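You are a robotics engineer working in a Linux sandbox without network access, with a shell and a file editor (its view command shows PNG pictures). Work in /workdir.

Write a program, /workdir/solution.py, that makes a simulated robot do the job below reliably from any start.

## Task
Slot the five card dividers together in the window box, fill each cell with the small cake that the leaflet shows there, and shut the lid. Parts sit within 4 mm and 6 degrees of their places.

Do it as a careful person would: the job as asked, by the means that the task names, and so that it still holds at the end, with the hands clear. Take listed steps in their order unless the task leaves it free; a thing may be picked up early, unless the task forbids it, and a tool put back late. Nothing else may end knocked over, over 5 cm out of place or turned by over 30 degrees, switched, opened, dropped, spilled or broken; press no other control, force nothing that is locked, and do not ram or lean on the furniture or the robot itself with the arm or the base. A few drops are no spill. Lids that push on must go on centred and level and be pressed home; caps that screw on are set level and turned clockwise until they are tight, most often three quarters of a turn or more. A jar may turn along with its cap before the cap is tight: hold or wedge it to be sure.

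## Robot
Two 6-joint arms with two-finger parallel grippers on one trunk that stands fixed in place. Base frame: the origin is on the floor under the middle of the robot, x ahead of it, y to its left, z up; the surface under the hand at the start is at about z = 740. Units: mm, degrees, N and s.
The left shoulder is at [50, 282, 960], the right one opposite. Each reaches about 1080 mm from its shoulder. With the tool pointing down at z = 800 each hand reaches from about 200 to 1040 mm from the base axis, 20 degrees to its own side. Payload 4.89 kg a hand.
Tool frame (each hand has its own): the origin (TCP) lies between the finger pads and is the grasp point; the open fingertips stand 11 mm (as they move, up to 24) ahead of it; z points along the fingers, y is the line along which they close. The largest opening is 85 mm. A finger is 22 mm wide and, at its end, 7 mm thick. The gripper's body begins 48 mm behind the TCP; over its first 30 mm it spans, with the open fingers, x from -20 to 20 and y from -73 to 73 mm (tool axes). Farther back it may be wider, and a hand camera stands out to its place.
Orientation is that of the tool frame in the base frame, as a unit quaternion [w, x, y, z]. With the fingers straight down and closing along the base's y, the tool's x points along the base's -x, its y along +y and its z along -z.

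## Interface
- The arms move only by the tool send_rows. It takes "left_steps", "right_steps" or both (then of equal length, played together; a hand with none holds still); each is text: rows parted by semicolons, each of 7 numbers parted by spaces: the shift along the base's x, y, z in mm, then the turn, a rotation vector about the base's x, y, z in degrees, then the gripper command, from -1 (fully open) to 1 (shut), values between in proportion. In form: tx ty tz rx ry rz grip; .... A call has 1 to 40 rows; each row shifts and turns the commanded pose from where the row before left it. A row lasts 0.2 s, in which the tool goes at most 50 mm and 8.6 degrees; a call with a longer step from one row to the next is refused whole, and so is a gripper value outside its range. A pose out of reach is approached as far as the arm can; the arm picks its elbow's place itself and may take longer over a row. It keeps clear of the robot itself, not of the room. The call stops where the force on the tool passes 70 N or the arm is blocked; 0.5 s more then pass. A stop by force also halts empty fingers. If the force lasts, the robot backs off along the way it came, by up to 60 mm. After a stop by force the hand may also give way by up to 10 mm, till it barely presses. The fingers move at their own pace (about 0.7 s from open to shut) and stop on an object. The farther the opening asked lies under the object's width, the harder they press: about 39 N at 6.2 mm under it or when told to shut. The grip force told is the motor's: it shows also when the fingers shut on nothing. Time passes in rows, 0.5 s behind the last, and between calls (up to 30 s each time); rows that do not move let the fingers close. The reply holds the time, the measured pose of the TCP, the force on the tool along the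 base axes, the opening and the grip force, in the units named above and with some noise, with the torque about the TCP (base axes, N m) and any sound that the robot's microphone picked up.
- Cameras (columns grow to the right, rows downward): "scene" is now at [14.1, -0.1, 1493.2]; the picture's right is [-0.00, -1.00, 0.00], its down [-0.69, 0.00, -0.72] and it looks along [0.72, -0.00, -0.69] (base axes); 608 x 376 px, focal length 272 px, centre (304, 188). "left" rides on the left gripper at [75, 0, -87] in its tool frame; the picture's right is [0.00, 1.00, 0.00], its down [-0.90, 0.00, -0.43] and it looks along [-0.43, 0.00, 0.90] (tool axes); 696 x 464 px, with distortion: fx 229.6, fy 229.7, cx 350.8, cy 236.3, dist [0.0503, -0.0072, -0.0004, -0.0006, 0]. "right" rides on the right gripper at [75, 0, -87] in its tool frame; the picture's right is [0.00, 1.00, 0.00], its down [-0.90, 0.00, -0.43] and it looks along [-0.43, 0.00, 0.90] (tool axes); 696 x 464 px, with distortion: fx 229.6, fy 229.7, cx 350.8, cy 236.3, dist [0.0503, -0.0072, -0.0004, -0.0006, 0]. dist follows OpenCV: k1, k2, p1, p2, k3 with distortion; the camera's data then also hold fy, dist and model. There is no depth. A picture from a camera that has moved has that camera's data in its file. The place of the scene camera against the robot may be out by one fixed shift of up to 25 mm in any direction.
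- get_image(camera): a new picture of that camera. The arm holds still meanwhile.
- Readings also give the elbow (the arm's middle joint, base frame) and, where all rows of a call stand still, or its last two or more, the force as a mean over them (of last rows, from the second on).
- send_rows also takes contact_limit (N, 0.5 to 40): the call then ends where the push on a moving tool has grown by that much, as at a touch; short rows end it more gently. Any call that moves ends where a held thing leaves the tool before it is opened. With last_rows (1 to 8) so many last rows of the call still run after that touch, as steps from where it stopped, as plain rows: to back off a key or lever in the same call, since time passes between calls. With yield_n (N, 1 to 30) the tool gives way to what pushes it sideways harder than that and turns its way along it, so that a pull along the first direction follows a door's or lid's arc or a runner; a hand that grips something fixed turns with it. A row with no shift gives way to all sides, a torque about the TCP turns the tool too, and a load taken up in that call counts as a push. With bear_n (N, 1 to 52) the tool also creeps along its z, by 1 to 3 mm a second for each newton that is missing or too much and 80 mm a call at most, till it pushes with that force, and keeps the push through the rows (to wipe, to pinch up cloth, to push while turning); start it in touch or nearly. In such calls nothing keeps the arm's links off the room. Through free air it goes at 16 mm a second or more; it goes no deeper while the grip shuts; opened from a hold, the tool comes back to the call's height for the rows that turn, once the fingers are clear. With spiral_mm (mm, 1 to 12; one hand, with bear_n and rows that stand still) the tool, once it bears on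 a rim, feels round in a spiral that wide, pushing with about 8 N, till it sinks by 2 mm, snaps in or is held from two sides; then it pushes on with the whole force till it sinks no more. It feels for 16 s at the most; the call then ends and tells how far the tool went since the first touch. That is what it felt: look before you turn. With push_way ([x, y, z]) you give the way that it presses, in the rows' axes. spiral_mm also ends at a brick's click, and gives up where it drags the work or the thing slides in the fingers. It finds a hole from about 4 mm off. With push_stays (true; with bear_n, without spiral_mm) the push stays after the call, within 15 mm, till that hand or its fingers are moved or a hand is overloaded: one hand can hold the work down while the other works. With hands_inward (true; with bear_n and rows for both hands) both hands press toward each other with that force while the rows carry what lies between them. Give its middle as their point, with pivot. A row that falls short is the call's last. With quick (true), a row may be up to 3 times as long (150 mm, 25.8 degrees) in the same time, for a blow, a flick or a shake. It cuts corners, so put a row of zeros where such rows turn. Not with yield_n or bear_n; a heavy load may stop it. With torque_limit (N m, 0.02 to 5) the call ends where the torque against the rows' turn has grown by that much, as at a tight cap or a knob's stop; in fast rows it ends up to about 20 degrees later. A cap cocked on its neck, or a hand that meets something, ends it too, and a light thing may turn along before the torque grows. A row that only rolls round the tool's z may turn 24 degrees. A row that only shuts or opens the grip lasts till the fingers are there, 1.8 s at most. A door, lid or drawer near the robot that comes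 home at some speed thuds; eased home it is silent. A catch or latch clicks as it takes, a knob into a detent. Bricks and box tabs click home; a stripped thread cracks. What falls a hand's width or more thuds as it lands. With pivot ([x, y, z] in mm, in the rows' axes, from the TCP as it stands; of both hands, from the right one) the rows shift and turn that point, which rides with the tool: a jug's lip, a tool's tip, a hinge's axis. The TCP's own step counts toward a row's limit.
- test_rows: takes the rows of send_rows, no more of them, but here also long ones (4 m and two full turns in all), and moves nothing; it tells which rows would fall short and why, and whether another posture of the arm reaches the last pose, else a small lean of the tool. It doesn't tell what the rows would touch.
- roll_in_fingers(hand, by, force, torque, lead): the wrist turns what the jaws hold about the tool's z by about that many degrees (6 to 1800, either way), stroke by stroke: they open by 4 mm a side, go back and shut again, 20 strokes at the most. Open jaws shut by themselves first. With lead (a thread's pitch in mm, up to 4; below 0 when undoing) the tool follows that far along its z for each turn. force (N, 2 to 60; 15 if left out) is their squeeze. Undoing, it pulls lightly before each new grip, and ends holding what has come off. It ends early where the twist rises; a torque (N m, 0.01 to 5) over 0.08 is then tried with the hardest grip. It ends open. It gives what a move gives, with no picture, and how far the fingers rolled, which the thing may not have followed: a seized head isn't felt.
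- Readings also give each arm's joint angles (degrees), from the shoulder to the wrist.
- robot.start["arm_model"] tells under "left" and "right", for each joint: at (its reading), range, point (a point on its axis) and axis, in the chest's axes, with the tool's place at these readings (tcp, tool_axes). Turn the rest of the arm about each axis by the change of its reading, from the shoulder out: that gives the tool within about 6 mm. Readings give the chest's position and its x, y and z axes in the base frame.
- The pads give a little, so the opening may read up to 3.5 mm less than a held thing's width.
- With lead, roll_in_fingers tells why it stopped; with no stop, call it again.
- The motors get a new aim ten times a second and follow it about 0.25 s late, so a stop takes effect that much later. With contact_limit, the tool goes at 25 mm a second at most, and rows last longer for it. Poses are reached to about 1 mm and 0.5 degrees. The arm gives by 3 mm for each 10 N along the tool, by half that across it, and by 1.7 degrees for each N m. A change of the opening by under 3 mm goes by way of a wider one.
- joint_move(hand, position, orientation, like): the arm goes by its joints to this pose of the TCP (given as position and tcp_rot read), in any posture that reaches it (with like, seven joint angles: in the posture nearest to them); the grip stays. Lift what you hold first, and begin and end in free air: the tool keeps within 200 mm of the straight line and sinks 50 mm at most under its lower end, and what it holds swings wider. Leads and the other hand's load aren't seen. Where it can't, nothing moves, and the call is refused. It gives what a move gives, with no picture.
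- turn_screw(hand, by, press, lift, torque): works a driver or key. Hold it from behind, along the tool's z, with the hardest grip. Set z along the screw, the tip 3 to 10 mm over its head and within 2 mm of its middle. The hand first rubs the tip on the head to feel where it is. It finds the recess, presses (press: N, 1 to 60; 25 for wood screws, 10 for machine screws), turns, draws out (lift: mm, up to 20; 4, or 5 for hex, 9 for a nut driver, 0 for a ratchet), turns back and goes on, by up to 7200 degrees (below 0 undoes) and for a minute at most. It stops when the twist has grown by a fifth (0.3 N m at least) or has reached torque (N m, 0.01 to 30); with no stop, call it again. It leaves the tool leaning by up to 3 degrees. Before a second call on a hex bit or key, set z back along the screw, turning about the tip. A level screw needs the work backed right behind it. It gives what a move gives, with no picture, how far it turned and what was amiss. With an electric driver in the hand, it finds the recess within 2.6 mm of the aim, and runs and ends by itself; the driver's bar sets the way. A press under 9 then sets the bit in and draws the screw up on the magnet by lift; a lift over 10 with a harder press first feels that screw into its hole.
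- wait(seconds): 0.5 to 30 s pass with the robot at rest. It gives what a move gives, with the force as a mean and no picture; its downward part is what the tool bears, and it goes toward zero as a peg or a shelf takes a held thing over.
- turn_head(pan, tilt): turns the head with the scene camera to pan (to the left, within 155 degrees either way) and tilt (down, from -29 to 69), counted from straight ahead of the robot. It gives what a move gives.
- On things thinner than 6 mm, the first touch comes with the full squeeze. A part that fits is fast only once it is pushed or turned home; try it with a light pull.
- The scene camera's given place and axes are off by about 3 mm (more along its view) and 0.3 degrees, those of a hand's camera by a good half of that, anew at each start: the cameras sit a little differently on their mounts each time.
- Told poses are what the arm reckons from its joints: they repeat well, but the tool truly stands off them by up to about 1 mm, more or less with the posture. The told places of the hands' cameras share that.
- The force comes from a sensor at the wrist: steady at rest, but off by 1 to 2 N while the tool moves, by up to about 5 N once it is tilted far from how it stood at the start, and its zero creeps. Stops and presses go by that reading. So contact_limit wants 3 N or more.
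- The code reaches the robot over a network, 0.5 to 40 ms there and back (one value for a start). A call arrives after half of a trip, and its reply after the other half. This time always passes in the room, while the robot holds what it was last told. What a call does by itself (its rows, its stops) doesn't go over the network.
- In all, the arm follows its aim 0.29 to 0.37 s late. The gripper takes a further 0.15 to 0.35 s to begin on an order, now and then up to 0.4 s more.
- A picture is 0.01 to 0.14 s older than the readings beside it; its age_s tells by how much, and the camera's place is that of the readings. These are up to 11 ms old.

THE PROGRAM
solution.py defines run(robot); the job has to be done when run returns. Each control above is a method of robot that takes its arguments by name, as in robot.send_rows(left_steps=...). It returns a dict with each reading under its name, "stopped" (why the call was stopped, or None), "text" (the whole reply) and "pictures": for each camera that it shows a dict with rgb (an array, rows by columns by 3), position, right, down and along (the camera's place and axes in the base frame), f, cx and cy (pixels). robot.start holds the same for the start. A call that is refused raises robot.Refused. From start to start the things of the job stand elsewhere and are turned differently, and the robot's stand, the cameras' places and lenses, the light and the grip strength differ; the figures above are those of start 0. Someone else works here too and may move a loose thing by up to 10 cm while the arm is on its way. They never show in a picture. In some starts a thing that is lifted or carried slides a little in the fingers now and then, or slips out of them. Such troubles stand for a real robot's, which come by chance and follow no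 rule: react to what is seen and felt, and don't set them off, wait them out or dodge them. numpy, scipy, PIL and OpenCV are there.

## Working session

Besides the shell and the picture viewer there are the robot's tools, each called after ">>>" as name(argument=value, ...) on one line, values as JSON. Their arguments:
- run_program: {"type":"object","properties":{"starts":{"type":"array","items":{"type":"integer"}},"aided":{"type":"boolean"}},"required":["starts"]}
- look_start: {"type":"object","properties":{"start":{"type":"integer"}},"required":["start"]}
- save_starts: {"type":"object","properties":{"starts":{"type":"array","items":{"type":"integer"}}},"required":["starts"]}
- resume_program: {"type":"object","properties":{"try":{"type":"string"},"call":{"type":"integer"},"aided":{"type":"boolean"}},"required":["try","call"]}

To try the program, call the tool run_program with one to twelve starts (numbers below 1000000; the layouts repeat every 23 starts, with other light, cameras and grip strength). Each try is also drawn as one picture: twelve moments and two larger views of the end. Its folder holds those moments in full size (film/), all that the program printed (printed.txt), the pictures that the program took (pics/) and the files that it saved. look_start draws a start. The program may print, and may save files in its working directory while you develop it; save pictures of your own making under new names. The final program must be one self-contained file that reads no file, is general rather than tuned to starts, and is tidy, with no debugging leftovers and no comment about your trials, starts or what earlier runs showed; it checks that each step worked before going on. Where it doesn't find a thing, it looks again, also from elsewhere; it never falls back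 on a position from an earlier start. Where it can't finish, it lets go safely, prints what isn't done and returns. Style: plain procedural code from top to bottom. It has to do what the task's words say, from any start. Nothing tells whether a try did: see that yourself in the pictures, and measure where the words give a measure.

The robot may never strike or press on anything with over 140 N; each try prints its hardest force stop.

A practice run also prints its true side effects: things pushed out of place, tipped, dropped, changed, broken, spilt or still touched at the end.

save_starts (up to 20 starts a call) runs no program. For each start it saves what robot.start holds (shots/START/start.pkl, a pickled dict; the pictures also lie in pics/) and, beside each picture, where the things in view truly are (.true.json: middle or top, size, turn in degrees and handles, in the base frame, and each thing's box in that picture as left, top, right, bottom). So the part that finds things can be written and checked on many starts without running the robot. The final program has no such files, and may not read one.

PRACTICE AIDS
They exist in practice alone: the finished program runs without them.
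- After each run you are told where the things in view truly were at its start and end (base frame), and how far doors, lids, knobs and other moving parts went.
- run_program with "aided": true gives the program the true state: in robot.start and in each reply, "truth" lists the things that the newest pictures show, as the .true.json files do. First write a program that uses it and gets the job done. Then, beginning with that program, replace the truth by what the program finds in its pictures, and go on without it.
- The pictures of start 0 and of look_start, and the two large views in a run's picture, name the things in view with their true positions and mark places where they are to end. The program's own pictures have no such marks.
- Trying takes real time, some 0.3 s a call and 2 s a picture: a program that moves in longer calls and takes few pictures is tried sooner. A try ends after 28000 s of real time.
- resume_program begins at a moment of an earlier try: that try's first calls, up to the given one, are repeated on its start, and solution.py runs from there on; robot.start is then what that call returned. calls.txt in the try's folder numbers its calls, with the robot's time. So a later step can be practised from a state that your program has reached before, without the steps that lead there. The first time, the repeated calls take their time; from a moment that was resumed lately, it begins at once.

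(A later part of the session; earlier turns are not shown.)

```bash
cd /workdir; cat dev/p6*.py dev/p8*.py
```

```text
# ---------------------------------------------------------------- finding the cakes

CUP = ((0.0, 17.0, 0), (18.0, 22.2, 0))
SHAPES = {  # height over the base, radius, and whether the stretch below has the cake's own colour
    "steamed": CUP + ((18, 20.5, 0), (27, 20.5, 1), (33, 18.5, 1), (36, 14, 1), (36.1, 5, 1), (37, 0, 0)),
    "sesame": CUP + ((18, 19.5, 0), (25, 18.6, 1), (31, 15.4, 1), (36, 10.5, 1), (37.5, 6, 1), (38, 0, 1)),
    "coconut": CUP + ((18, 20, 0), (22, 20, 1), (29, 17.5, 1), (32.5, 16, 1), (38, 12, 0)),
    "chocolate": CUP + ((18, 20, 0), (22, 20.5, 1), (30, 18.5, 1), (35, 14.5, 1), (37.5, 6, 1), (38, 0, 1)),
    "yam": CUP + ((18, 18.5, 0), (32, 20, 1), (35, 18, 1), (36.5, 8, 1), (38, 7, 0))}
PATCH, PATCH_PITCH = 128, 0.6


def cross_axes(axis):
    """Rows: two unit vectors square to the axis, and the axis."""
    first = np.cross(axis, (1.0, 0.0, 0.0) if abs(axis[0]) < 0.8 else UP)
    first /= np.linalg.norm(first)
    return np.array([first, np.cross(axis, first), axis])


def leaned(lean):
    """The upward axis, tipped by the length of lean (degrees) toward its direction."""
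    return Rotation.from_rotvec((-lean[1], lean[0], 0.0), degrees=True).apply(UP)


def tilt_of(cake):
    return float(np.degrees(np.arccos(np.clip(cake["axis"][2], -1.0, 1.0))))


def screens(but):
    """The things that can hide a cake whose middle is at but."""
    blocks = [thing for thing in obstacles(("table", "box", "lid")) if np.linalg.norm(thing[0] - but) > 15.0]
    return blocks + [(middle, axes, half + 1.0) for middle, axes, half in box_blocks()]


def patch_of(view, kind, middle, blocks):
    """The view's surroundings of a cake, drawn square to the line of sight: where its colour is, and what counts."""
    distance = np.linalg.norm(middle - view["place"])
    axes = cross_axes((middle - view["place"]) / distance)
    steps = (np.arange(PATCH) - PATCH / 2) * PATCH_PITCH
    points = middle + steps[None, :, None] * axes[0] + steps[:, None, None] * axes[1]
    pixels = project(view, points)
    weight = sample(view["free"] * (1.0 - colour(view, "lid")), pixels)
    for centre, turn, half in blocks:
        if np.linalg.norm(np.maximum(abs((middle - centre) @ turn) - half, 0)) < 130.0:
            start, way = (view["place"] - centre) @ turn, (points - view["place"]) @ turn + 1e-6
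            low, high = (-half - start) / way, (half - start) / way
            enters, leaves = np.minimum(low, high).max(-1), np.maximum(low, high).min(-1)
            weight[(enters < leaves) & (enters < 1.0 - 5.0 / distance)] = 0.0
    weight *= (200.0 / max(distance, 130.0)) ** 2
    seen = weight * sample(colour(view, kind), pixels) * (steps[None, :] ** 2 + steps[:, None] ** 2 < 36.0 ** 2)
    return {"place": view["place"], "axes": axes, "scale": distance / PATCH_PITCH, "weight": weight, "seen": seen,
            "total": seen.sum()}


def overlap(patches, kind, middle, axis):
    """How well a cake that stands so covers its colour in the patches (0 to 1)."""
    shape = np.array(SHAPES[kind])
    heights = shape[:, 0] - CAKE_HEIGHT / 2
    rings = middle + heights[:, None, None] * axis + shape[:, 1, None, None] * (RING @ cross_axes(axis))
    both, either = 0.0, 150.0
    for patch in patches:
        local = (rings - patch["place"]) @ patch["axes"].T
        pixels = np.int32((local[..., :2] / local[..., 2:] * patch["scale"] + PATCH / 2) * 16)
        drawn = np.zeros((PATCH, PATCH), np.float32)
        level = (patch["place"] - middle) @ axis
        for index in np.argsort(-abs((heights[1:] + heights[:-1]) / 2 - level)):
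            hull = cv2.convexHull(pixels[index:index + 2].reshape(-1, 2))
            cv2.fillConvexPoly(drawn, hull, shape[index + 1, 2], cv2.LINE_8, 4)
        common = np.vdot(drawn, patch["seen"])
        both, either = both + common, either + np.vdot(drawn, patch["weight"]) + patch["total"] - common
    return both / either


def nearest_views(views, point, count):
    shown = facing(views, point, 450.0)
    return sorted(shown, key=lambda view: np.linalg.norm(view["place"] - point))[:count]


def fit_colour(views, cake, search):
    """The place and axis near the cake's that explain its colour best; with search, it may lie in any way."""
    blocks, kind = screens(cake["middle"]), cake["kind"]
    patches = [patch_of(view, kind, cake["middle"], blocks) for view in views]

    def score(values):
        return overlap(patches, kind, values[:3], leaned(values[3:]))

    way = cake["axis"][:2] / max(np.linalg.norm(cake["axis"][:2]), 1e-6)
    starts = [np.array([*cake["middle"], *(tilt_of(cake) * way)])]
    best = climb(score, starts[0], (4, 4, 4, 12, 12), 2, 0.05)
    if search and (score(best) < 0.8 or np.linalg.norm(best[3:]) > 35.0):
        for tilt in (76.0, 137.0):
            for way in RING[::3, :2]:
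                lean = tilt * way
                place = climb(lambda place: score(np.array([*place, TABLE_Z + 21, *lean])),
                              cake["middle"][:2] - 9.0 * leaned(lean)[:2], (5, 5), 1, 0.3)
                starts.append(np.array([*place, TABLE_Z + 21, *lean]))
        starts = sorted(starts[1:], key=score)[-2:]
        best = max([best] + [climb(score, start, (3, 3, 3, 12, 12), 2, 0.05) for start in starts], key=score)
    return dict(cake, middle=best[:3], axis=leaned(best[3:]), quality=score(best))


def fit_level(views, cake, spread=0.0):
    """The level shift of the cake, searched so far round, that explains its colour best."""
    blocks, kind = screens(cake["middle"]), cake["kind"]
    patches = [patch_of(view, kind, cake["middle"], blocks) for view in views]

    def score(shift):
        return overlap(patches, kind, cake["middle"] + np.append(shift, 0.0), cake["axis"])

    shift = climb(score, max(np.vstack([(0.0, 0.0), spread * RING[::4, :2]]), key=score), (2.5, 2.5), 2, 0.05)
    return dict(cake, middle=cake["middle"] + np.append(shift, 0.0), quality=score(shift))


def fit_cup(views, middle):
    """A cake that stands on its head, from the bright round bottom of its cup."""
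    top = UP * CAKE_HEIGHT / 2
    pairs = np.stack([15.6 * RING, 18.4 * RING], 1) + top

    def steps(place):
        return np.mean([contrast(view, np.append(place, middle[2]) + pairs, 0.1) for view in views], 0)

    def score(place):
        return steps(place).mean()

    shifts = combinations(np.arange(-6, 7, 1.5), np.arange(-6, 7, 1.5), [0])[:, :2]
    middle = np.append(climb(score, max(middle[:2] + shifts, key=score), (1, 1), 1, 0.05), middle[2])
    white = share(views, "white", middle + top + 11.0 * RING).mean()
    return {"kind": None, "middle": middle, "axis": -UP, "where": "table",
            "quality": np.sort(steps(middle[:2]))[:16].mean() * white}


def ground(point):
    """The height of the board or the table under a point."""
    return BOARD_Z if np.all(abs(to_frame(state["board"], point)[:2]) < BOARD_HALF) else TABLE_Z


def peaks(values, points, least, apart):
    """The raster points at which the values peak, the highest first."""
    tops = np.argwhere((values == ndimage.maximum_filter(values, 9)) & (values > least))
    found = []
    for row, column in sorted(tops, key=lambda top: -values[tuple(top)]):
        if all(np.linalg.norm(points[row, column] - other) > apart for other in found):
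            found.append(points[row, column])
    return found


def disc(radius, pitch, size):
    steps = np.arange(-size, size + 1) * pitch
    return np.float32(steps[:, None] ** 2 + steps[None, :] ** 2 <= radius ** 2)


def in_box(point, margin=0.0):
    return "box" in state and np.all(abs(to_frame(state["box"], point)[:2]) < (BOX_X + margin, BOX_Y + margin))


def on_table(views, point, near=None):
    """Whether the views show table or board round this point, and it is not in the box nor far from near."""
    if near is not None and np.linalg.norm((point - near)[:2]) > 75.0:
        return False
    if outside(to_frame(state["board"], point)[:2], (-200.0, -545.0), (350.0, 545.0)) > 0.0:
        return False
    ring = np.append(point[:2], TABLE_Z + 6) + 40.0 * RING
    plain = share(views, "white", ring) + share(views, "board", ring) + share(views, "card", ring)
    return plain.mean() > 0.6 and not in_box(point, 8.0) and len(facing(views, point, 450.0)) > 0


def apart_from(point, cakes):
    return all(np.linalg.norm(point[:2] - cake["middle"][:2]) > 33.0 for cake in cakes)


def find_cups(views, cakes, near):
    """Cakes that stand on their heads, away from the given ones."""
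    inner, outer = disc(15.0, 1.5, 16) - disc(9.0, 1.5, 16), disc(23.0, 1.5, 16) - disc(19.0, 1.5, 16)
    quarter = np.pad(np.ones((17, 17), np.float32), (0, 16))
    kernel, cups = quarter * (inner / (inner * quarter).sum() - outer / (outer * quarter).sum()), []
    for base in (TABLE_Z, BOARD_Z):
        points = raster(base + CAKE_HEIGHT, 1.5)
        grey = mean_grey(views, points)
        rise = np.min([cv2.filter2D(grey, -1, np.rot90(kernel, count).copy()) for count in range(4)], 0)
        spots = [point for point in peaks(rise * (share(views, "white", points) > 0.7), points, 0.02, 20.0)
                 if ground(point) == base and apart_from(point, cakes) and on_table(views, point, near)]
        cups += [fit_cup(nearest_views(views, point, 4), point - UP * CAKE_HEIGHT / 2) for point in spots[:8]]
    return [cup for cup in cups if cup["quality"] > 0.27]


def find_cakes(views, near=None):
    """The cakes that these views show outside the box: all of them, or those near a point."""
    fits, points, kernel = [], raster(TABLE_Z + 32.0, 3.0), disc(18.0, 3.0, 6)
    for kind in KINDS:
        cover = cv2.filter2D(share(views, kind, points), -1, kernel / kernel.sum())
        cover -= ndimage.grey_opening(cover, 21)
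        for point in [point for point in peaks(cover, points, 0.07, 36.0) if on_table(views, point, near)][:4]:
            guess = {"kind": kind, "middle": np.append(point[:2], ground(point) + 19.0), "axis": UP, "where": "table"}
            fits.append(fit_colour(nearest_views(views, guess["middle"], 4), guess, True))
    fits = [cake for cake in fits if cake["quality"] > 0.52 and tilt_of(cake) < 158.0
            and TABLE_Z + 10 < cake["middle"][2] < BOARD_Z + 30 and on_table(views, cake["middle"])]
    cakes = []
    for cake in sorted(fits + find_cups(views, fits, near), key=lambda cake: -cake["quality"]):
        if apart_from(cake["middle"], cakes):
            cakes.append(cake)
    return cakes


# ---------------------------------------------------------------- looking round

CAMERA, SIGHT = np.array([75.0, 0.0, -87.0]), np.array([-0.26, 0.0, 0.966])
SURVEYS = (((740, 380, 1010, 0, 10), (890, 380, 1010, 0, 10), (880, 120, 1010, 0, 10), (740, 120, 1010, 0, 10)),
           ((700, 470, 980, 30, 0), (880, 470, 980, 30, 25), (930, 250, 980, -30, 25), (900, 20, 980, -40, 25),
            (720, 20, 980, -60, 5), (680, 250, 980, 0, 0)))


def look(hand):
    """A picture by the hand's camera, taken once the arm has come to rest."""
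    rest(hand)
    shot = state["robot"].get_image(camera=hand)["pictures"][hand]
    return make_view(hand, shot, measured(hand), opening(hand))


def viewpoints(target, distances, yaws, pitches):
    """Tool poses whose camera faces a point, whether each hand can take them, and whether the lid is in between."""
    choices = combinations(distances, yaws, pitches)
    poses = np.column_stack([np.zeros((len(choices), 3)), choices[:, 1:]])
    sights = tool_axes(poses) @ SIGHT * choices[:, :1]
    poses[:, :3] = target - sights - tool_axes(poses) @ CAMERA
    lines = target - sights[:, None] * np.linspace(0.15, 1.0, 30)[:, None]
    good = {hand: room_along(hand, poses[:, None], 85.0, obstacles()) > 15.0 for hand in SIDE}
    return poses, good, gaps(lines, 12.0, lid_blocks(state["box"], state["lid"])) < 0.0


def views_of(target, distance, count, hands=tuple(SIDE)):
    """Pictures of a point: one from as steeply above as can be, the others from directions far apart."""
    poses, good, hidden = viewpoints(target, [distance], np.arange(-150.0, 151.0, 30.0), (-15.0, 0.0, 15.0, 25.0))
    hand = max(hands, key=lambda hand: good[hand].sum())
    if not good[hand].any():
        raise Trouble("no hand gets a view of %s" % np.round(target))
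    costs = 0.001 * abs(poses[:, 3]) + 0.5 * hidden + 1e3 * ~good[hand]
    ways, views = tool_axes(poses) @ SIGHT, []
    merits, apart = -3.0 * ways[:, 2], np.full(len(poses), 2.0)
    for _ in range(count):
        best = np.argmax(merits - costs)
        travel(hand, poses[best], None if state["held"][hand] else 85.0)
        views.append(look(hand))
        merits = apart = np.minimum(apart, np.linalg.norm(ways - ways[best], axis=1))
    return views


def survey(stations):
    """Pictures of the table by both hands, from these poses of the left hand and their mirror images."""
    views = []
    for hand, side in SIDE.items():
        own = []
        for station in stations:
            pose = within_reach(hand, np.multiply(station, (1, side, 1, side, 1)))
            while clearance(hand, pose, 85.0, room_blocks())[0] < 25.0:
                pose[:2] -= (5.0, 15.0)
            travel(hand, pose, 85.0)
            own.append(look(hand))
        if hand not in state["white"]:
            calibrate_camera(hand, own)
        views += own
    return views


def read_leaflet():
    """Notes which kind of cake the leaflet shows in each cell. Tells whether it could be read."""
    foot = np.array([*state["board"][:2] + (395.0, -100.0), TABLE_Z + 20.0])
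    poses, good, hidden = viewpoints(foot, np.arange(340.0, 700.0, 40.0), np.arange(-45.0, 46.0, 7.5),
                                     np.arange(15.0, 46.0, 5.0))
    costs = np.linalg.norm(poses[:, :3] - foot, axis=1) + 2.0 * abs(poses[:, 3]) + 500.0 * hidden
    costs, readings = costs + 1e6 * ~(good["left"] | good["right"]), []
    while costs.min() < 1e6 and len(readings) < 8 and min(readings, default=[1.0])[0] > 0.1:
        best = costs.argmin()
        hand = "right" if good["right"][best] else "left"
        travel(hand, poses[best], 85.0)
        readings.append(min(map(read_panel, leaflet_panels(look(hand))), default=(1e3, [])))
        costs += 400.0 * (np.linalg.norm(poses[:, :3] - poses[best, :3], axis=1) < 100.0)
    miss, kinds = min(readings, default=(1e3, []))
    state["kinds"] = kinds if miss < 0.17 else []
    return miss < 0.17


def settled(views, cake):
    """A nearly upright cake stands on the board or on the table, or it leans on the board's edge."""
    if tilt_of(cake) > 45.0:
        return cake
    local = to_frame(state["board"], cake["middle"])[:2]
    beyond = abs(local) - BOARD_HALF
    ways = [(ground(cake["middle"]) + CAKE_HEIGHT / 2, UP)]
    if -8.0 < beyond.max() < 30.0:
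        outward = turn_z(state["board"][2])[:2, beyond.argmax()] * np.sign(local[beyond.argmax()])
        ways = [(TABLE_Z + CAKE_HEIGHT / 2, UP), (BOARD_Z + CAKE_HEIGHT / 2, UP),
                (TABLE_Z + rest_height(LEANING), leaned(LEANING * outward))]
    near = nearest_views(views, cake["middle"], 4)
    fits = [fit_level(near, dict(cake, middle=np.append(cake["middle"][:2], z), axis=axis)) for z, axis in ways]
    return max(fits, key=lambda fit: fit["quality"])


def note_cakes(views):
    """Notes the cakes that are not yet in their cells. Tells whether all ten are known."""
    state["cakes"] = cakes = cakes_at("cell")
    found = [settled(views, cake) for cake in find_cakes(views)]
    for cake in sorted(found, key=lambda cake: cake["kind"] is None):
        if len(cakes) < len(CELLS) and (cake["kind"] is None or sum(cake["kind"] == c["kind"] for c in cakes) < 2):
            cakes.append(cake)
    return len(cakes) == len(CELLS)


def look_round():
    """Finds the board, the box, the cards and the cakes, from more places if need be. Tells whether it saw all."""
    views = []
    for stations in SURVEYS:
        views += survey(stations)
        board = state["board"] if "board" in state else find_board(views)
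        box = find_box(views)
        if board is None or box is None:
            continue
        state["board"] = board
        note_box(box)
        state["cards"] = state["cards"] or find_cards(views)
        if state["cards"] and note_cakes(views):
            return True
    if not state["cards"]:
        raise Trouble("the box and the dividers are not all to be seen")
    return False


def note_box(box):
    """Notes where the box stands, and with it the cakes in it."""
    old = state.get("box", box)
    state["box"] = np.array([*box[:2], old[2] + wrap(box[2] - old[2])])
    for cake in cakes_at("cell"):
        cake["middle"] = to_world(box, to_frame(old, cake["middle"]))


def follow_box(views, spread=4.0):
    """Corrects the box's place from its rim in these views."""
    box, quality = fit_frame(views, rim_pairs(), state["box"], spread, spread / 3.0)
    if quality < 0.27:
        raise Trouble("the box is not where it was")
    note_box(box)


def box_stays(hand, view):
    """Tells whether the box is where it was. If not, the hand finds it anew from higher up, with what it holds."""
    try:
        follow_box([view])
        return True
    except Trouble:
        glide(hand, [within_reach(hand, raised(state["pose"][hand], RIM_Z + 170.0 - state["pose"][hand][2]))])
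    box = find_box(views_of(to_world(state["box"], (0, 0, RIM_Z)), 290.0, 2, [hand]))
    if box is None or np.linalg.norm(box[:2] - state["box"][:2]) + abs(wrap(box[2] - state["box"][2])) < 2.0:
        raise Trouble("the box is not to be seen")
    note_box(box)
    return False


def carried(cake, pose):
    """A held cake as it lies when the tool is in this pose."""
    turn = tool_axes(pose) @ tool_axes(cake["grip"]).T
    return dict(cake, middle=pose[:3] + turn @ (cake["middle"] - cake["grip"][:3]), axis=turn @ cake["axis"])


def card_sits(card, views):
    """Tells whether the card is to be seen in its seat in the box, and notes how it is turned there."""
    home, pairs = seat(card, state["box"]), card_pairs(card["length"], FLOOR_Z + CARD_HEIGHT, False)
    frame, quality = fit_frame(views, pairs, home, 2.0, 14.0 if card["length"] == SHORT_CARD else 1.0)
    card["skew"] = frame[2] - home[2] if quality > 0.2 else 0.0
    return quality > 0.2


def lid_angle(views):
    """How far the lid stands open, from the dark front bar of its frame."""
    def shown(angle, shift):
        bar = lid_point(np.linspace(-130, 130, 14)[:, None], np.array([120.0, 124.0, 128.0, 111.0]), 0.0, angle)
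        return share(views, "lid", to_world(state["box"], bar + [0.0, shift, 0.0])).mean(0) @ (1, 1, 1, -3) / 3.0

    quality, angle = max((shown(angle, shift) - 0.01 * abs(shift), angle) for angle in np.arange(0.0, 70.0, 1.5)
                         for shift in np.arange(-6.0, 6.1, 1.5))
    return angle if quality > 0.5 else LID_OPEN


def inspect(cake):
    """Looks at a cake on the table from three sides, and notes how it lies and of which kind it is."""
    views = views_of(cake["middle"], 220.0, 3)
    cake["where"] = "sought"
    found = [fit for fit in find_cakes(views, cake["middle"]) if apart_from(fit["middle"], cakes_at("table"))]
    if found:
        nearest = min(found, key=lambda fit: np.linalg.norm(fit["middle"] - cake["middle"]))
        cake.update(settled(views, nearest))
    cake["where"] = "table"
    if not found:
        raise Trouble("a cake is not where it was")
```

```bash
cd /workdir; cat dev/p7*.py
```

```text
# ---------------------------------------------------------------- planning: cards, box wall and lid

CARD_GRIP_DEPTH, CARD_OPENING = 13.0, 18.0
WALL_GRIP_DEPTH, WALL_OPENING = 12.0, 24.0
LID_OPENING = 70.0
FLIPS = (-360.0, -180.0, 0.0, 180.0, 360.0)


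def pinch(frame, tips, grip, width=CARD_THICK):
    """The tool pose that has its fingertips at that height, across the frame's x; grip is (along, flip, pitch)."""
    along, flip, pitch = grip
    return backed([*to_world(frame, (along, 0.0, tips)), frame[2] + flip, pitch], tip_lead(width))


def card_path(card, box, grip, turn, twist):
    """Tool poses that bring a held card over the box askew, under the rim, straight, and down to its seat."""
    tips, frame = CARD_HEIGHT - CARD_GRIP_DEPTH, seat(card, box) + [0.0, 0.0, turn]
    angle, depth = (26.0, 7.0) if card["length"] == SHORT_CARD else (16.0, 18.0)
    askew = frame + [0.0, 0.0, twist * angle]
    return [pinch(askew, RIM_Z + 18 + tips, grip), pinch(askew, RIM_Z - depth + tips, grip),
            pinch(frame, RIM_Z - depth + tips, grip), pinch(frame, FLOOR_Z + tips, grip)]


def plan_way_in(card, hand, grips, box, skip=()):
    """The best of the grips, the card's half turns on the way and the side it goes in askew to; or None."""
    ways = [(grip, turn, twist) for grip in grips for turn in FLIPS for twist in (-1.0, 1.0)]
    if not ways:
        return None
    paths = np.array([card_path(card, box, *way) for way in ways])
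    rooms = room_along(hand, paths, CARD_OPENING, obstacles(("box", card, *skip), box) + wall_blocks(box))
    best = np.argmax(np.minimum(rooms, 8.0) - 0.002 * (abs(paths[:, 3, 3]) + [abs(way[0][1]) for way in ways]))
    return ways[best] if rooms[best] > 2.0 else None


def plan_card(card, box, skip=()):
    """The hand and the grip with which a card gets from the rack into the box; None if there are none."""
    around = obstacles((card, *skip), box)
    alongs = (-20.0, 20.0) if card["length"] == SHORT_CARD else (0.0,)
    for lean in (0.0, 8.0, 16.0, 24.0, 30.0):
        for hand in ("right", "left"):
            grips = combinations(alongs, FLIPS[1:4], sorted({-lean, lean}))
            picks = np.array([pinch(card["frame"], BOARD_Z + CARD_HEIGHT - CARD_GRIP_DEPTH, grip) for grip in grips])
            rooms = room_along(hand, np.stack([picks, raised(picks, 25), raised(picks, 60)], 1), CARD_OPENING, around)
            way = plan_way_in(card, hand, grips[rooms > 2.0], box, skip)
            if way:
                return hand, way[0]
    return None


def drag_path(start, goal, wall, grip, count):
    """Tool poses that hold a wall (its frame in the box) while the box slides from start to goal."""
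    boxes = np.linspace(start, goal, count)
    return np.array([pinch([*to_world(box, (*wall[:2], 0))[:2], box[2] + wall[2]], RIM_Z - WALL_GRIP_DEPTH, grip)
                     for box in boxes])


def plan_drag(start, goal, skip=()):
    """The hand, the wall and the grip with which to slide the box to the goal; None if there are none."""
    ways = [((0.0, WALL / 2 - BOX_Y, 0.0), along) for along in (-110.0, -55.0, 0.0, 55.0, 110.0)]
    ways += [((side * (BOX_X - WALL / 2), 0.0, 90.0), along) for side in (-1, 1) for along in (-30.0, 25.0)]
    ways = [(wall, np.array([along, flip, pitch])) for wall, along in ways for flip in FLIPS
            for pitch in (-30.0, -15.0, 0.0, 15.0, 30.0)]
    paths = np.array([drag_path(start, goal, wall, grip, 6) for wall, grip in ways])
    ends = [np.stack([paths[:, end], raised(paths[:, end], 45.0)], 1) for end in (0, -1)]
    effort = [0.15 * abs(grip[2]) + 0.03 * abs(grip[0]) + 0.04 * abs(wall[0]) for wall, grip in ways]
    best = (-1e3, None)
    for hand in SIDE:
        room = room_along(hand, paths, WALL_OPENING, obstacles(("box", "lid", *skip)))
        for box, end in zip((start, goal), ends):
            room = np.minimum(room, room_along(hand, end, WALL_OPENING, obstacles(("box", *skip), box)))
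            far_walls = clearance(hand, raised(end[:, 0], WALL_GRIP_DEPTH + 8.0), WALL_OPENING, wall_blocks(box))
            room = np.minimum(room, np.where(far_walls > 2.0, 1e3, -1.0))
        scores = np.where(room > 3.0, np.minimum(room, 10.0) - effort, -1e3)
        if scores.max() > best[0]:
            best = (scores.max(), (hand, *ways[scores.argmax()]))
    return best[1]


def lid_path(box, grip, angles):
    """Tool poses in which the inner face of the rear finger leads the lid's edge, and later its tip the lid's top."""
    poses = []
    for angle in angles:
        _, y, z = lid_point(0.0, LID_LENGTH, 0.0, angle)
        y += np.interp(angle, (0.0, 20.0, 50.0, 60.0), (4.0, 10.0, 10.0, 0.0)) - LID_OPENING / 2
        z += np.interp(angle, (0.0, 10.0, 20.0, 50.0, 60.0), (1.0, 0.0, -4.0, -5.0, -13.0))
        poses.append(pinch([*to_world(box, (0, y, 0))[:2], box[2]], z, grip, LID_OPENING))
    return np.array(poses)


def plan_lid(box, skip=()):
    """The hand and the grip with which to lead the lid shut; None if there are none."""
    grips = combinations((0.0, -50.0, 50.0, -100.0, 100.0), FLIPS, (0.0, -12.0, 12.0, -24.0, 24.0))
    paths = np.array([lid_path(box, grip, (LID_OPEN + 8, 110.0, 90.0, 60.0, 30.0, 0.0)) for grip in grips])
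    paths = np.concatenate([paths, raised(paths[:, [0, -1]], 30.0)], 1)
    effort, best = 0.3 * abs(grips[:, 2]) + 0.03 * abs(grips[:, 0]) + 0.002 * abs(paths[:, 0, 3]), (-1e3, None)
    for hand in SIDE:
        room = room_along(hand, paths, LID_OPENING, obstacles(("box", "lid", *skip), box))
        scores = np.where(room > 3.0, -effort, -1e3)
        if scores.max() > best[0]:
            best = (scores.max(), (hand, grips[scores.argmax()]))
    return best[1]


# ---------------------------------------------------------------- planning: cakes

CAKE_OPENING, CAKE_WIDTH, CELL_OPENING = 58.0, 39.5, 44.2
CELLS = combinations((-120.0, -60.0, 0.0, 60.0, 120.0), (31.0, -31.0), [FLOOR_Z + CAKE_HEIGHT / 2])
PITCHES, CELL_PITCH, CELL_LIFT = np.arange(-69.0, 43.0, 5.0), 6.0, 11.0
LEANING, ON_ITS_SIDE = 23.0, 76.0


def cake_poses(middles, turns, beyond):
    """Tool poses for each middle and each (yaw, pitch), with the fingertips so far beyond the middle."""
    poses = [[*middle, *turn] for middle in middles for turn in turns]
    return backed(poses, tip_lead(CAKE_WIDTH) - beyond)


def cake_room(hand, poses, blocks):
    """The clearance for gripping or letting go of a cake at each pose, with the ways there and away."""
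    paths = np.stack([poses, backed(poses, 30.0), backed(poses, 70.0), raised(poses, 40.0)], 1)
    return room_along(hand, paths, (CAKE_OPENING,) * 3 + (CAKE_WIDTH,), blocks)


def cake_grips(cake, hands, pitches, beyond, box=None, square=True):
    """The possible grips as (clearance, hand, pose); with square, the fingers close square to a toppled cake's axis."""
    yaws = np.arange(-210.0, 211.0, 15.0)
    if square and 10.0 < tilt_of(cake) < 170.0:
        yaws = np.degrees(np.arctan2(cake["axis"][1], cake["axis"][0])) + np.array(FLIPS)
    poses, blocks = cake_poses([cake["middle"]], combinations(yaws, pitches), beyond), obstacles((cake,), box)
    return [(room, hand, pose) for hand in hands for room, pose in zip(cake_room(hand, poses, blocks), poses)
            if room > 2.0]


def plain_grip(cake, hands, box=None):
    """The best grip from straight above as (hand, pose), or None."""
    grips = cake_grips(cake, hands, [CELL_PITCH], -1.0, box) if tilt_of(cake) < 10.0 else []
    return max(grips, key=lambda grip: min(grip[0], 12.0) - 0.02 * abs(grip[2][3]))[1:] if grips else None


def over_cell(cell, box, yaws):
    """Tool poses that hold a cake in a cell with the fingertips just clear of the cards' tops."""
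    return cake_poses([to_world(box, CELLS[cell]) + UP * CELL_LIFT], combinations(yaws, [CELL_PITCH]), -1.0)


def cell_pose(hand, cell, box):
    """The pose in which the hand lets a cake down into a cell, its fingers clear of the walls; None if it cannot."""
    poses = over_cell(cell, box, box[2] + np.arange(-405.0, 406.0, 15.0))
    room = room_along(hand, np.stack([poses, raised(poses, 25.0), raised(poses, 50.0)], 1), CELL_OPENING,
                      lid_blocks(box, state["lid"]))
    walls = clearance(hand, poses, CELL_OPENING, wall_blocks(box))
    scores = np.minimum(room, 8.0) + 3.0 * np.minimum(walls, 7.0) - 0.01 * abs(poses[:, 3])
    scores[(room < 3.0) | (walls < 0.0)] = -1e3
    return poses[scores.argmax()] if scores.max() > -1e3 else None


def cell_hands(cell, box):
    return [hand for hand in SIDE if cell_pose(hand, cell, box) is not None]


def reaches(hand, places, height, spare=12.0):
    """Whether the hand gets over these level places, pointing down."""
    flat = np.reshape(places, (-1, 2))
    poses = np.column_stack([flat, np.full(len(flat), height), np.zeros((len(flat), 2))])
    return (arm_shape(hand, poses)["spare"] > spare).reshape(np.shape(places)[:-1])


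def rack_points():
    return np.vstack([to_world(card["frame"], combinations(np.linspace(-1, 1, 7) * card["length"] / 2, [0], [0]))
                      for card in state["cards"]])[:, :2]


def free_spots(cake, boxes):
    """Flat places to set a cake down on, clear of the box in each of its frames, with the room round each."""
    half_x, half_y = BOARD_HALF
    local = combinations(np.arange(25.0 - half_x, half_x, 22.0), np.arange(-half_y - 140, half_y + 140, 22.0), [0])
    spots = to_world(state["board"], local)
    from_edge = outside(local[:, :2], (-half_x, -half_y), (half_x, half_y))
    spots[:, 2] = np.where(from_edge < 0.0, BOARD_Z, TABLE_Z)
    room = np.linalg.norm(spots[:, None, :2] - rack_points(), axis=-1).min(1) + 5.0
    boxes = np.atleast_2d(boxes)
    room = np.minimum(room, outside(into_frames(boxes, spots), (-BOX_X, -BOX_Y), (BOX_X, BOX_Y)).min(0))
    room = np.minimum(room, outside(into_frames(boxes[[0, -1]], spots), (-BOX_X, 0), (BOX_X, 140.0)).min(0))
    for other in state["cakes"]:
        if other is not cake and other["where"] == "table":
            room = np.minimum(room, np.linalg.norm(spots[:, :2] - other["middle"][:2], axis=1) - 10.0)
    good = (room > 50.0) & ((from_edge < -24.0) | (from_edge > 36.0)) & (abs(spots[:, 1]) < 490.0)
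    return spots[good], room[good]


def rest_height(tilt):
    """How high a cake's middle is when it touches the ground tipped by so much."""
    height, radius = np.array(SHAPES["yam"])[:, :2].T
    return float(np.max((CAKE_HEIGHT / 2 - height) * np.cos(np.radians(tilt)) + radius * np.sin(np.radians(tilt))))


def turned_pitches(cake, pose, tilt):
    """The pitches at which a cake gripped in this pose comes to the given tilt."""
    toward = cake["axis"] @ heading(pose[3])
    senses = (-1.0, 1.0) if tilt_of(cake) > 170.0 else (1.0 if toward >= 0.0 else -1.0,)
    pitches = [pose[4] + sense * (tilt_of(cake) - tilt) for sense in senses]
    return [pitch for pitch in pitches if PITCHES.min() - 1.0 <= pitch <= PITCHES.max() + 1.0]


def next_tilts(cake):
    """The tilts to which one grip can bring a cake on its way to upright, the best first."""
    tilt = tilt_of(cake)
    return (0.0,) if tilt < 40.0 else (0.0, 12.0) if tilt < 112.0 else (ON_ITS_SIDE, ON_ITS_SIDE + 5.0)


def plan_drop(cake, hand, grip, pitch, tilt, boxes, fetchers):
    """Where the hand can set down a cake that it took in the grip, so that it can be dealt with from there."""
    spots, room = free_spots(cake, boxes)
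    served = [reaches(fetcher, spots[:, :2], 860.0) for fetcher in SIDE]
    wanted = np.any([near for fetcher, near in zip(SIDE, served) if fetcher in fetchers], 0)
    scores = np.minimum(room, 75.0 if tilt < 40 else 130.0) + 30.0 * np.sum(served, 0) * (tilt < 40)
    scores -= 0.04 * np.linalg.norm(spots - cake["middle"], axis=1) + 0.05 * abs(spots[:, 0] - 720.0)
    spots = spots[np.argsort(-scores)[wanted[np.argsort(-scores)]]] + UP * rest_height(tilt)
    turns = combinations(grip[3] + np.arange(-360.0, 360.0, 20.0), [pitch])
    axis, offset = (cake["axis"], cake["middle"] - grip[:3]) @ tool_axes(grip)
    blocks = obstacles((cake,))
    for first in range(0, len(spots), 25):
        poses = np.array([[*spot, *turn] for spot in spots[first:first + 25] for turn in turns])
        middles = poses[:, :3].copy()
        poses[:, :3] -= tool_axes(poses) @ offset
        rooms = cake_room(hand, poses, blocks)
        order = np.argsort(0.002 * np.arange(len(poses)) + 0.005 * abs(poses[:, 3] - grip[3]) - np.minimum(rooms, 7.0))
        for index in order[rooms[order] > 2.0][:8]:
            placed = dict(cake, middle=middles[index], axis=tool_axes(poses[index]) @ axis if tilt > 40 else UP)
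            if can_go_on(cake, placed, boxes[-1], fetchers):
                return poses[index]
    return None


def can_go_on(cake, placed, box, fetchers):
    """Whether a cake, once set down so, can be fetched or stood up."""
    cakes = state["cakes"]
    state["cakes"] = [other for other in cakes if other is not cake]
    if tilt_of(placed) < 10.0:
        good = plain_grip(placed, fetchers, box) is not None
    else:
        grips = cake_grips(placed, SIDE, PITCHES[::2], 6.0, box)
        goal = next_tilts(placed)[0]
        good = sum(len(turned_pitches(placed, pose, goal)) for room, _, pose in grips if room > 3.0) > 1
    state["cakes"] = cakes
    return good


def plan_shift(cake, boxes, fetchers):
    """The hand, the grip and the pose to let go in, which move a cake to a free place and turn it toward upright."""
    tilt = tilt_of(cake)
    beyond = 2.0 if tilt < 40.0 else 6.0
    for goal, square in [(goal, True) for goal in (*next_tilts(cake), tilt)] + [(tilt, False)]:
        grips = cake_grips(cake, SIDE, PITCHES, beyond, square=square)
        ways = [(min(room, 7.0) - 0.002 * ((pose[4] + 8) ** 2 + (pitch + 8) ** 2) - 0.004 * abs(pose[3]), hand, pose,
                 pitch) for room, hand, pose in grips for pitch in turned_pitches(cake, pose, goal)]
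        tried = set()
        for _, hand, pose, pitch in sorted(ways, key=lambda way: -way[0]):
            if (hand, round(pitch / 12.0)) not in tried and len(tried) < 8:
                tried.add((hand, round(pitch / 12.0)))
                drop = plan_drop(cake, hand, pose, pitch, goal, boxes, fetchers)
                if drop is not None:
                    return hand, pose, drop
    return None


# ---------------------------------------------------------------- planning: where the box is best worked on

def box_candidates():
    """Frames on the board and clear of the rack in which the arms reach the whole box, with a cost for each."""
    start, (half_x, half_y) = state["box"], BOARD_HALF
    local = combinations(np.arange(40.0 - half_x, half_x - 40, 15.0), np.arange(-half_y, half_y, 15.0), [0])
    frames = np.array([start] + [[x, y, start[2] + turn] for x, y, _ in to_world(state["board"], local)
                                 for turn in np.arange(-100.0, 101.0, 10.0)])
    feet = out_of_frames(frames, combinations((-100, 100), (-45, 45))).reshape(-1, 2)
    feet = into_frames(state["board"][None], feet).reshape(len(frames), -1, 2)
    frames = frames[outside(feet, -BOARD_HALF, BOARD_HALF).max(1) < 0.0]
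    cells = np.array([reaches(hand, out_of_frames(frames, CELLS), 860.0) for hand in SIDE])
    frames, cells = frames[cells.any(0).all(1)], cells[:, cells.any(0).all(1)]
    shift = np.linalg.norm(frames[:, :2] - start[:2], axis=1) + 2.0 * abs(frames[:, 2] - start[2])
    costs = 0.003 * shift + 0.6 * (shift > 0.0)
    for card in cards_at("rack"):
        places = out_of_frames(frames, [(card["slot"], 0.0)])[:, 0]
        yaws, needed = frames[:, 2] + seat(card, np.zeros(3))[2], np.full(len(frames), 1e4)
        for pitch in (24.0, -24.0, 16.0, -16.0, 8.0, -8.0, 0.0):
            poses = np.column_stack([places, np.full(len(frames), 850.0), yaws, np.full(len(frames), pitch)])
            needed[arm_shape("right", poses)["spare"] > 30.0] = abs(pitch)
        shaded = outside(into_frames(frames, [card["frame"]])[:, 0], (-BOX_X, 0), (BOX_X, 140.0)) < 40.0
        costs += 0.008 * needed + 1e3 * shaded
    return frames[costs < 50.0], cells[:, costs < 50.0], costs[costs < 50.0]


def swept(frames, points):
    """How near the box comes to each point (columns) as it slides to each frame (rows)."""
    return np.min([outside(into_frames(state["box"] + part * (frames - state["box"]), points), (-BOX_X, -BOX_Y),
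                           (BOX_X, BOX_Y)) for part in np.linspace(0.0, 1.0, 11)], 0)


def workable(box):
    """Whether the cards, the cakes and the lid could all be handled with the box in this frame."""
    return (all(cell_hands(cell, box) for cell in range(len(CELLS))) and plan_lid(box, state["cakes"])
            and all(plan_card(card, box, state["cakes"]) for card in cards_at("rack")))


def plan_box():
    """The frame to work on the box in and the cakes to clear away first, with the least extra handling; or None."""
    frames, cells, costs = box_candidates()
    cakes = cakes_at("table")
    places = np.reshape([cake["middle"][:2] for cake in cakes], (-1, 2))
    now = state["box"][None]
    near_rack = swept(frames, rack_points())
    costs += 1e3 * (near_rack < np.minimum(14.0, swept(now, rack_points()) - 1.0)).any(1)
    shaded = outside(into_frames(frames, places), (-BOX_X, BOX_Y), (BOX_X, 140.0)) < 25.0
    blocking = (swept(frames, places) < np.minimum(40.0, swept(now, places) - 1.0)) | shaded
    for index, cake in enumerate(cakes):
        if not cake_grips(cake, SIDE, PITCHES[::2], 2.0):
            costs += 1e3 * blocking[:, index]
        if tilt_of(cake) < 10.0:
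            own = [cell for cell, kind in enumerate(state["kinds"]) if kind == cake["kind"]]
            near = np.array([reaches(hand, cake["middle"][:2], 860.0) for hand in SIDE])
            direct = cells[near][:, :, own].any(0).mean(1) if own else 1.0
            costs += np.where(blocking[:, index], 1.2, 1.0 - direct)
    for index in [index for index in np.argsort(costs)[:400] if costs[index] < 500.0][::3][:40]:
        box, first = frames[index], [cake for cake, flag in zip(cakes, blocking[index]) if flag]
        if workable(box) and (np.allclose(box, state["box"]) or plan_drag(state["box"], box, first)):
            return box, first
    return None
```

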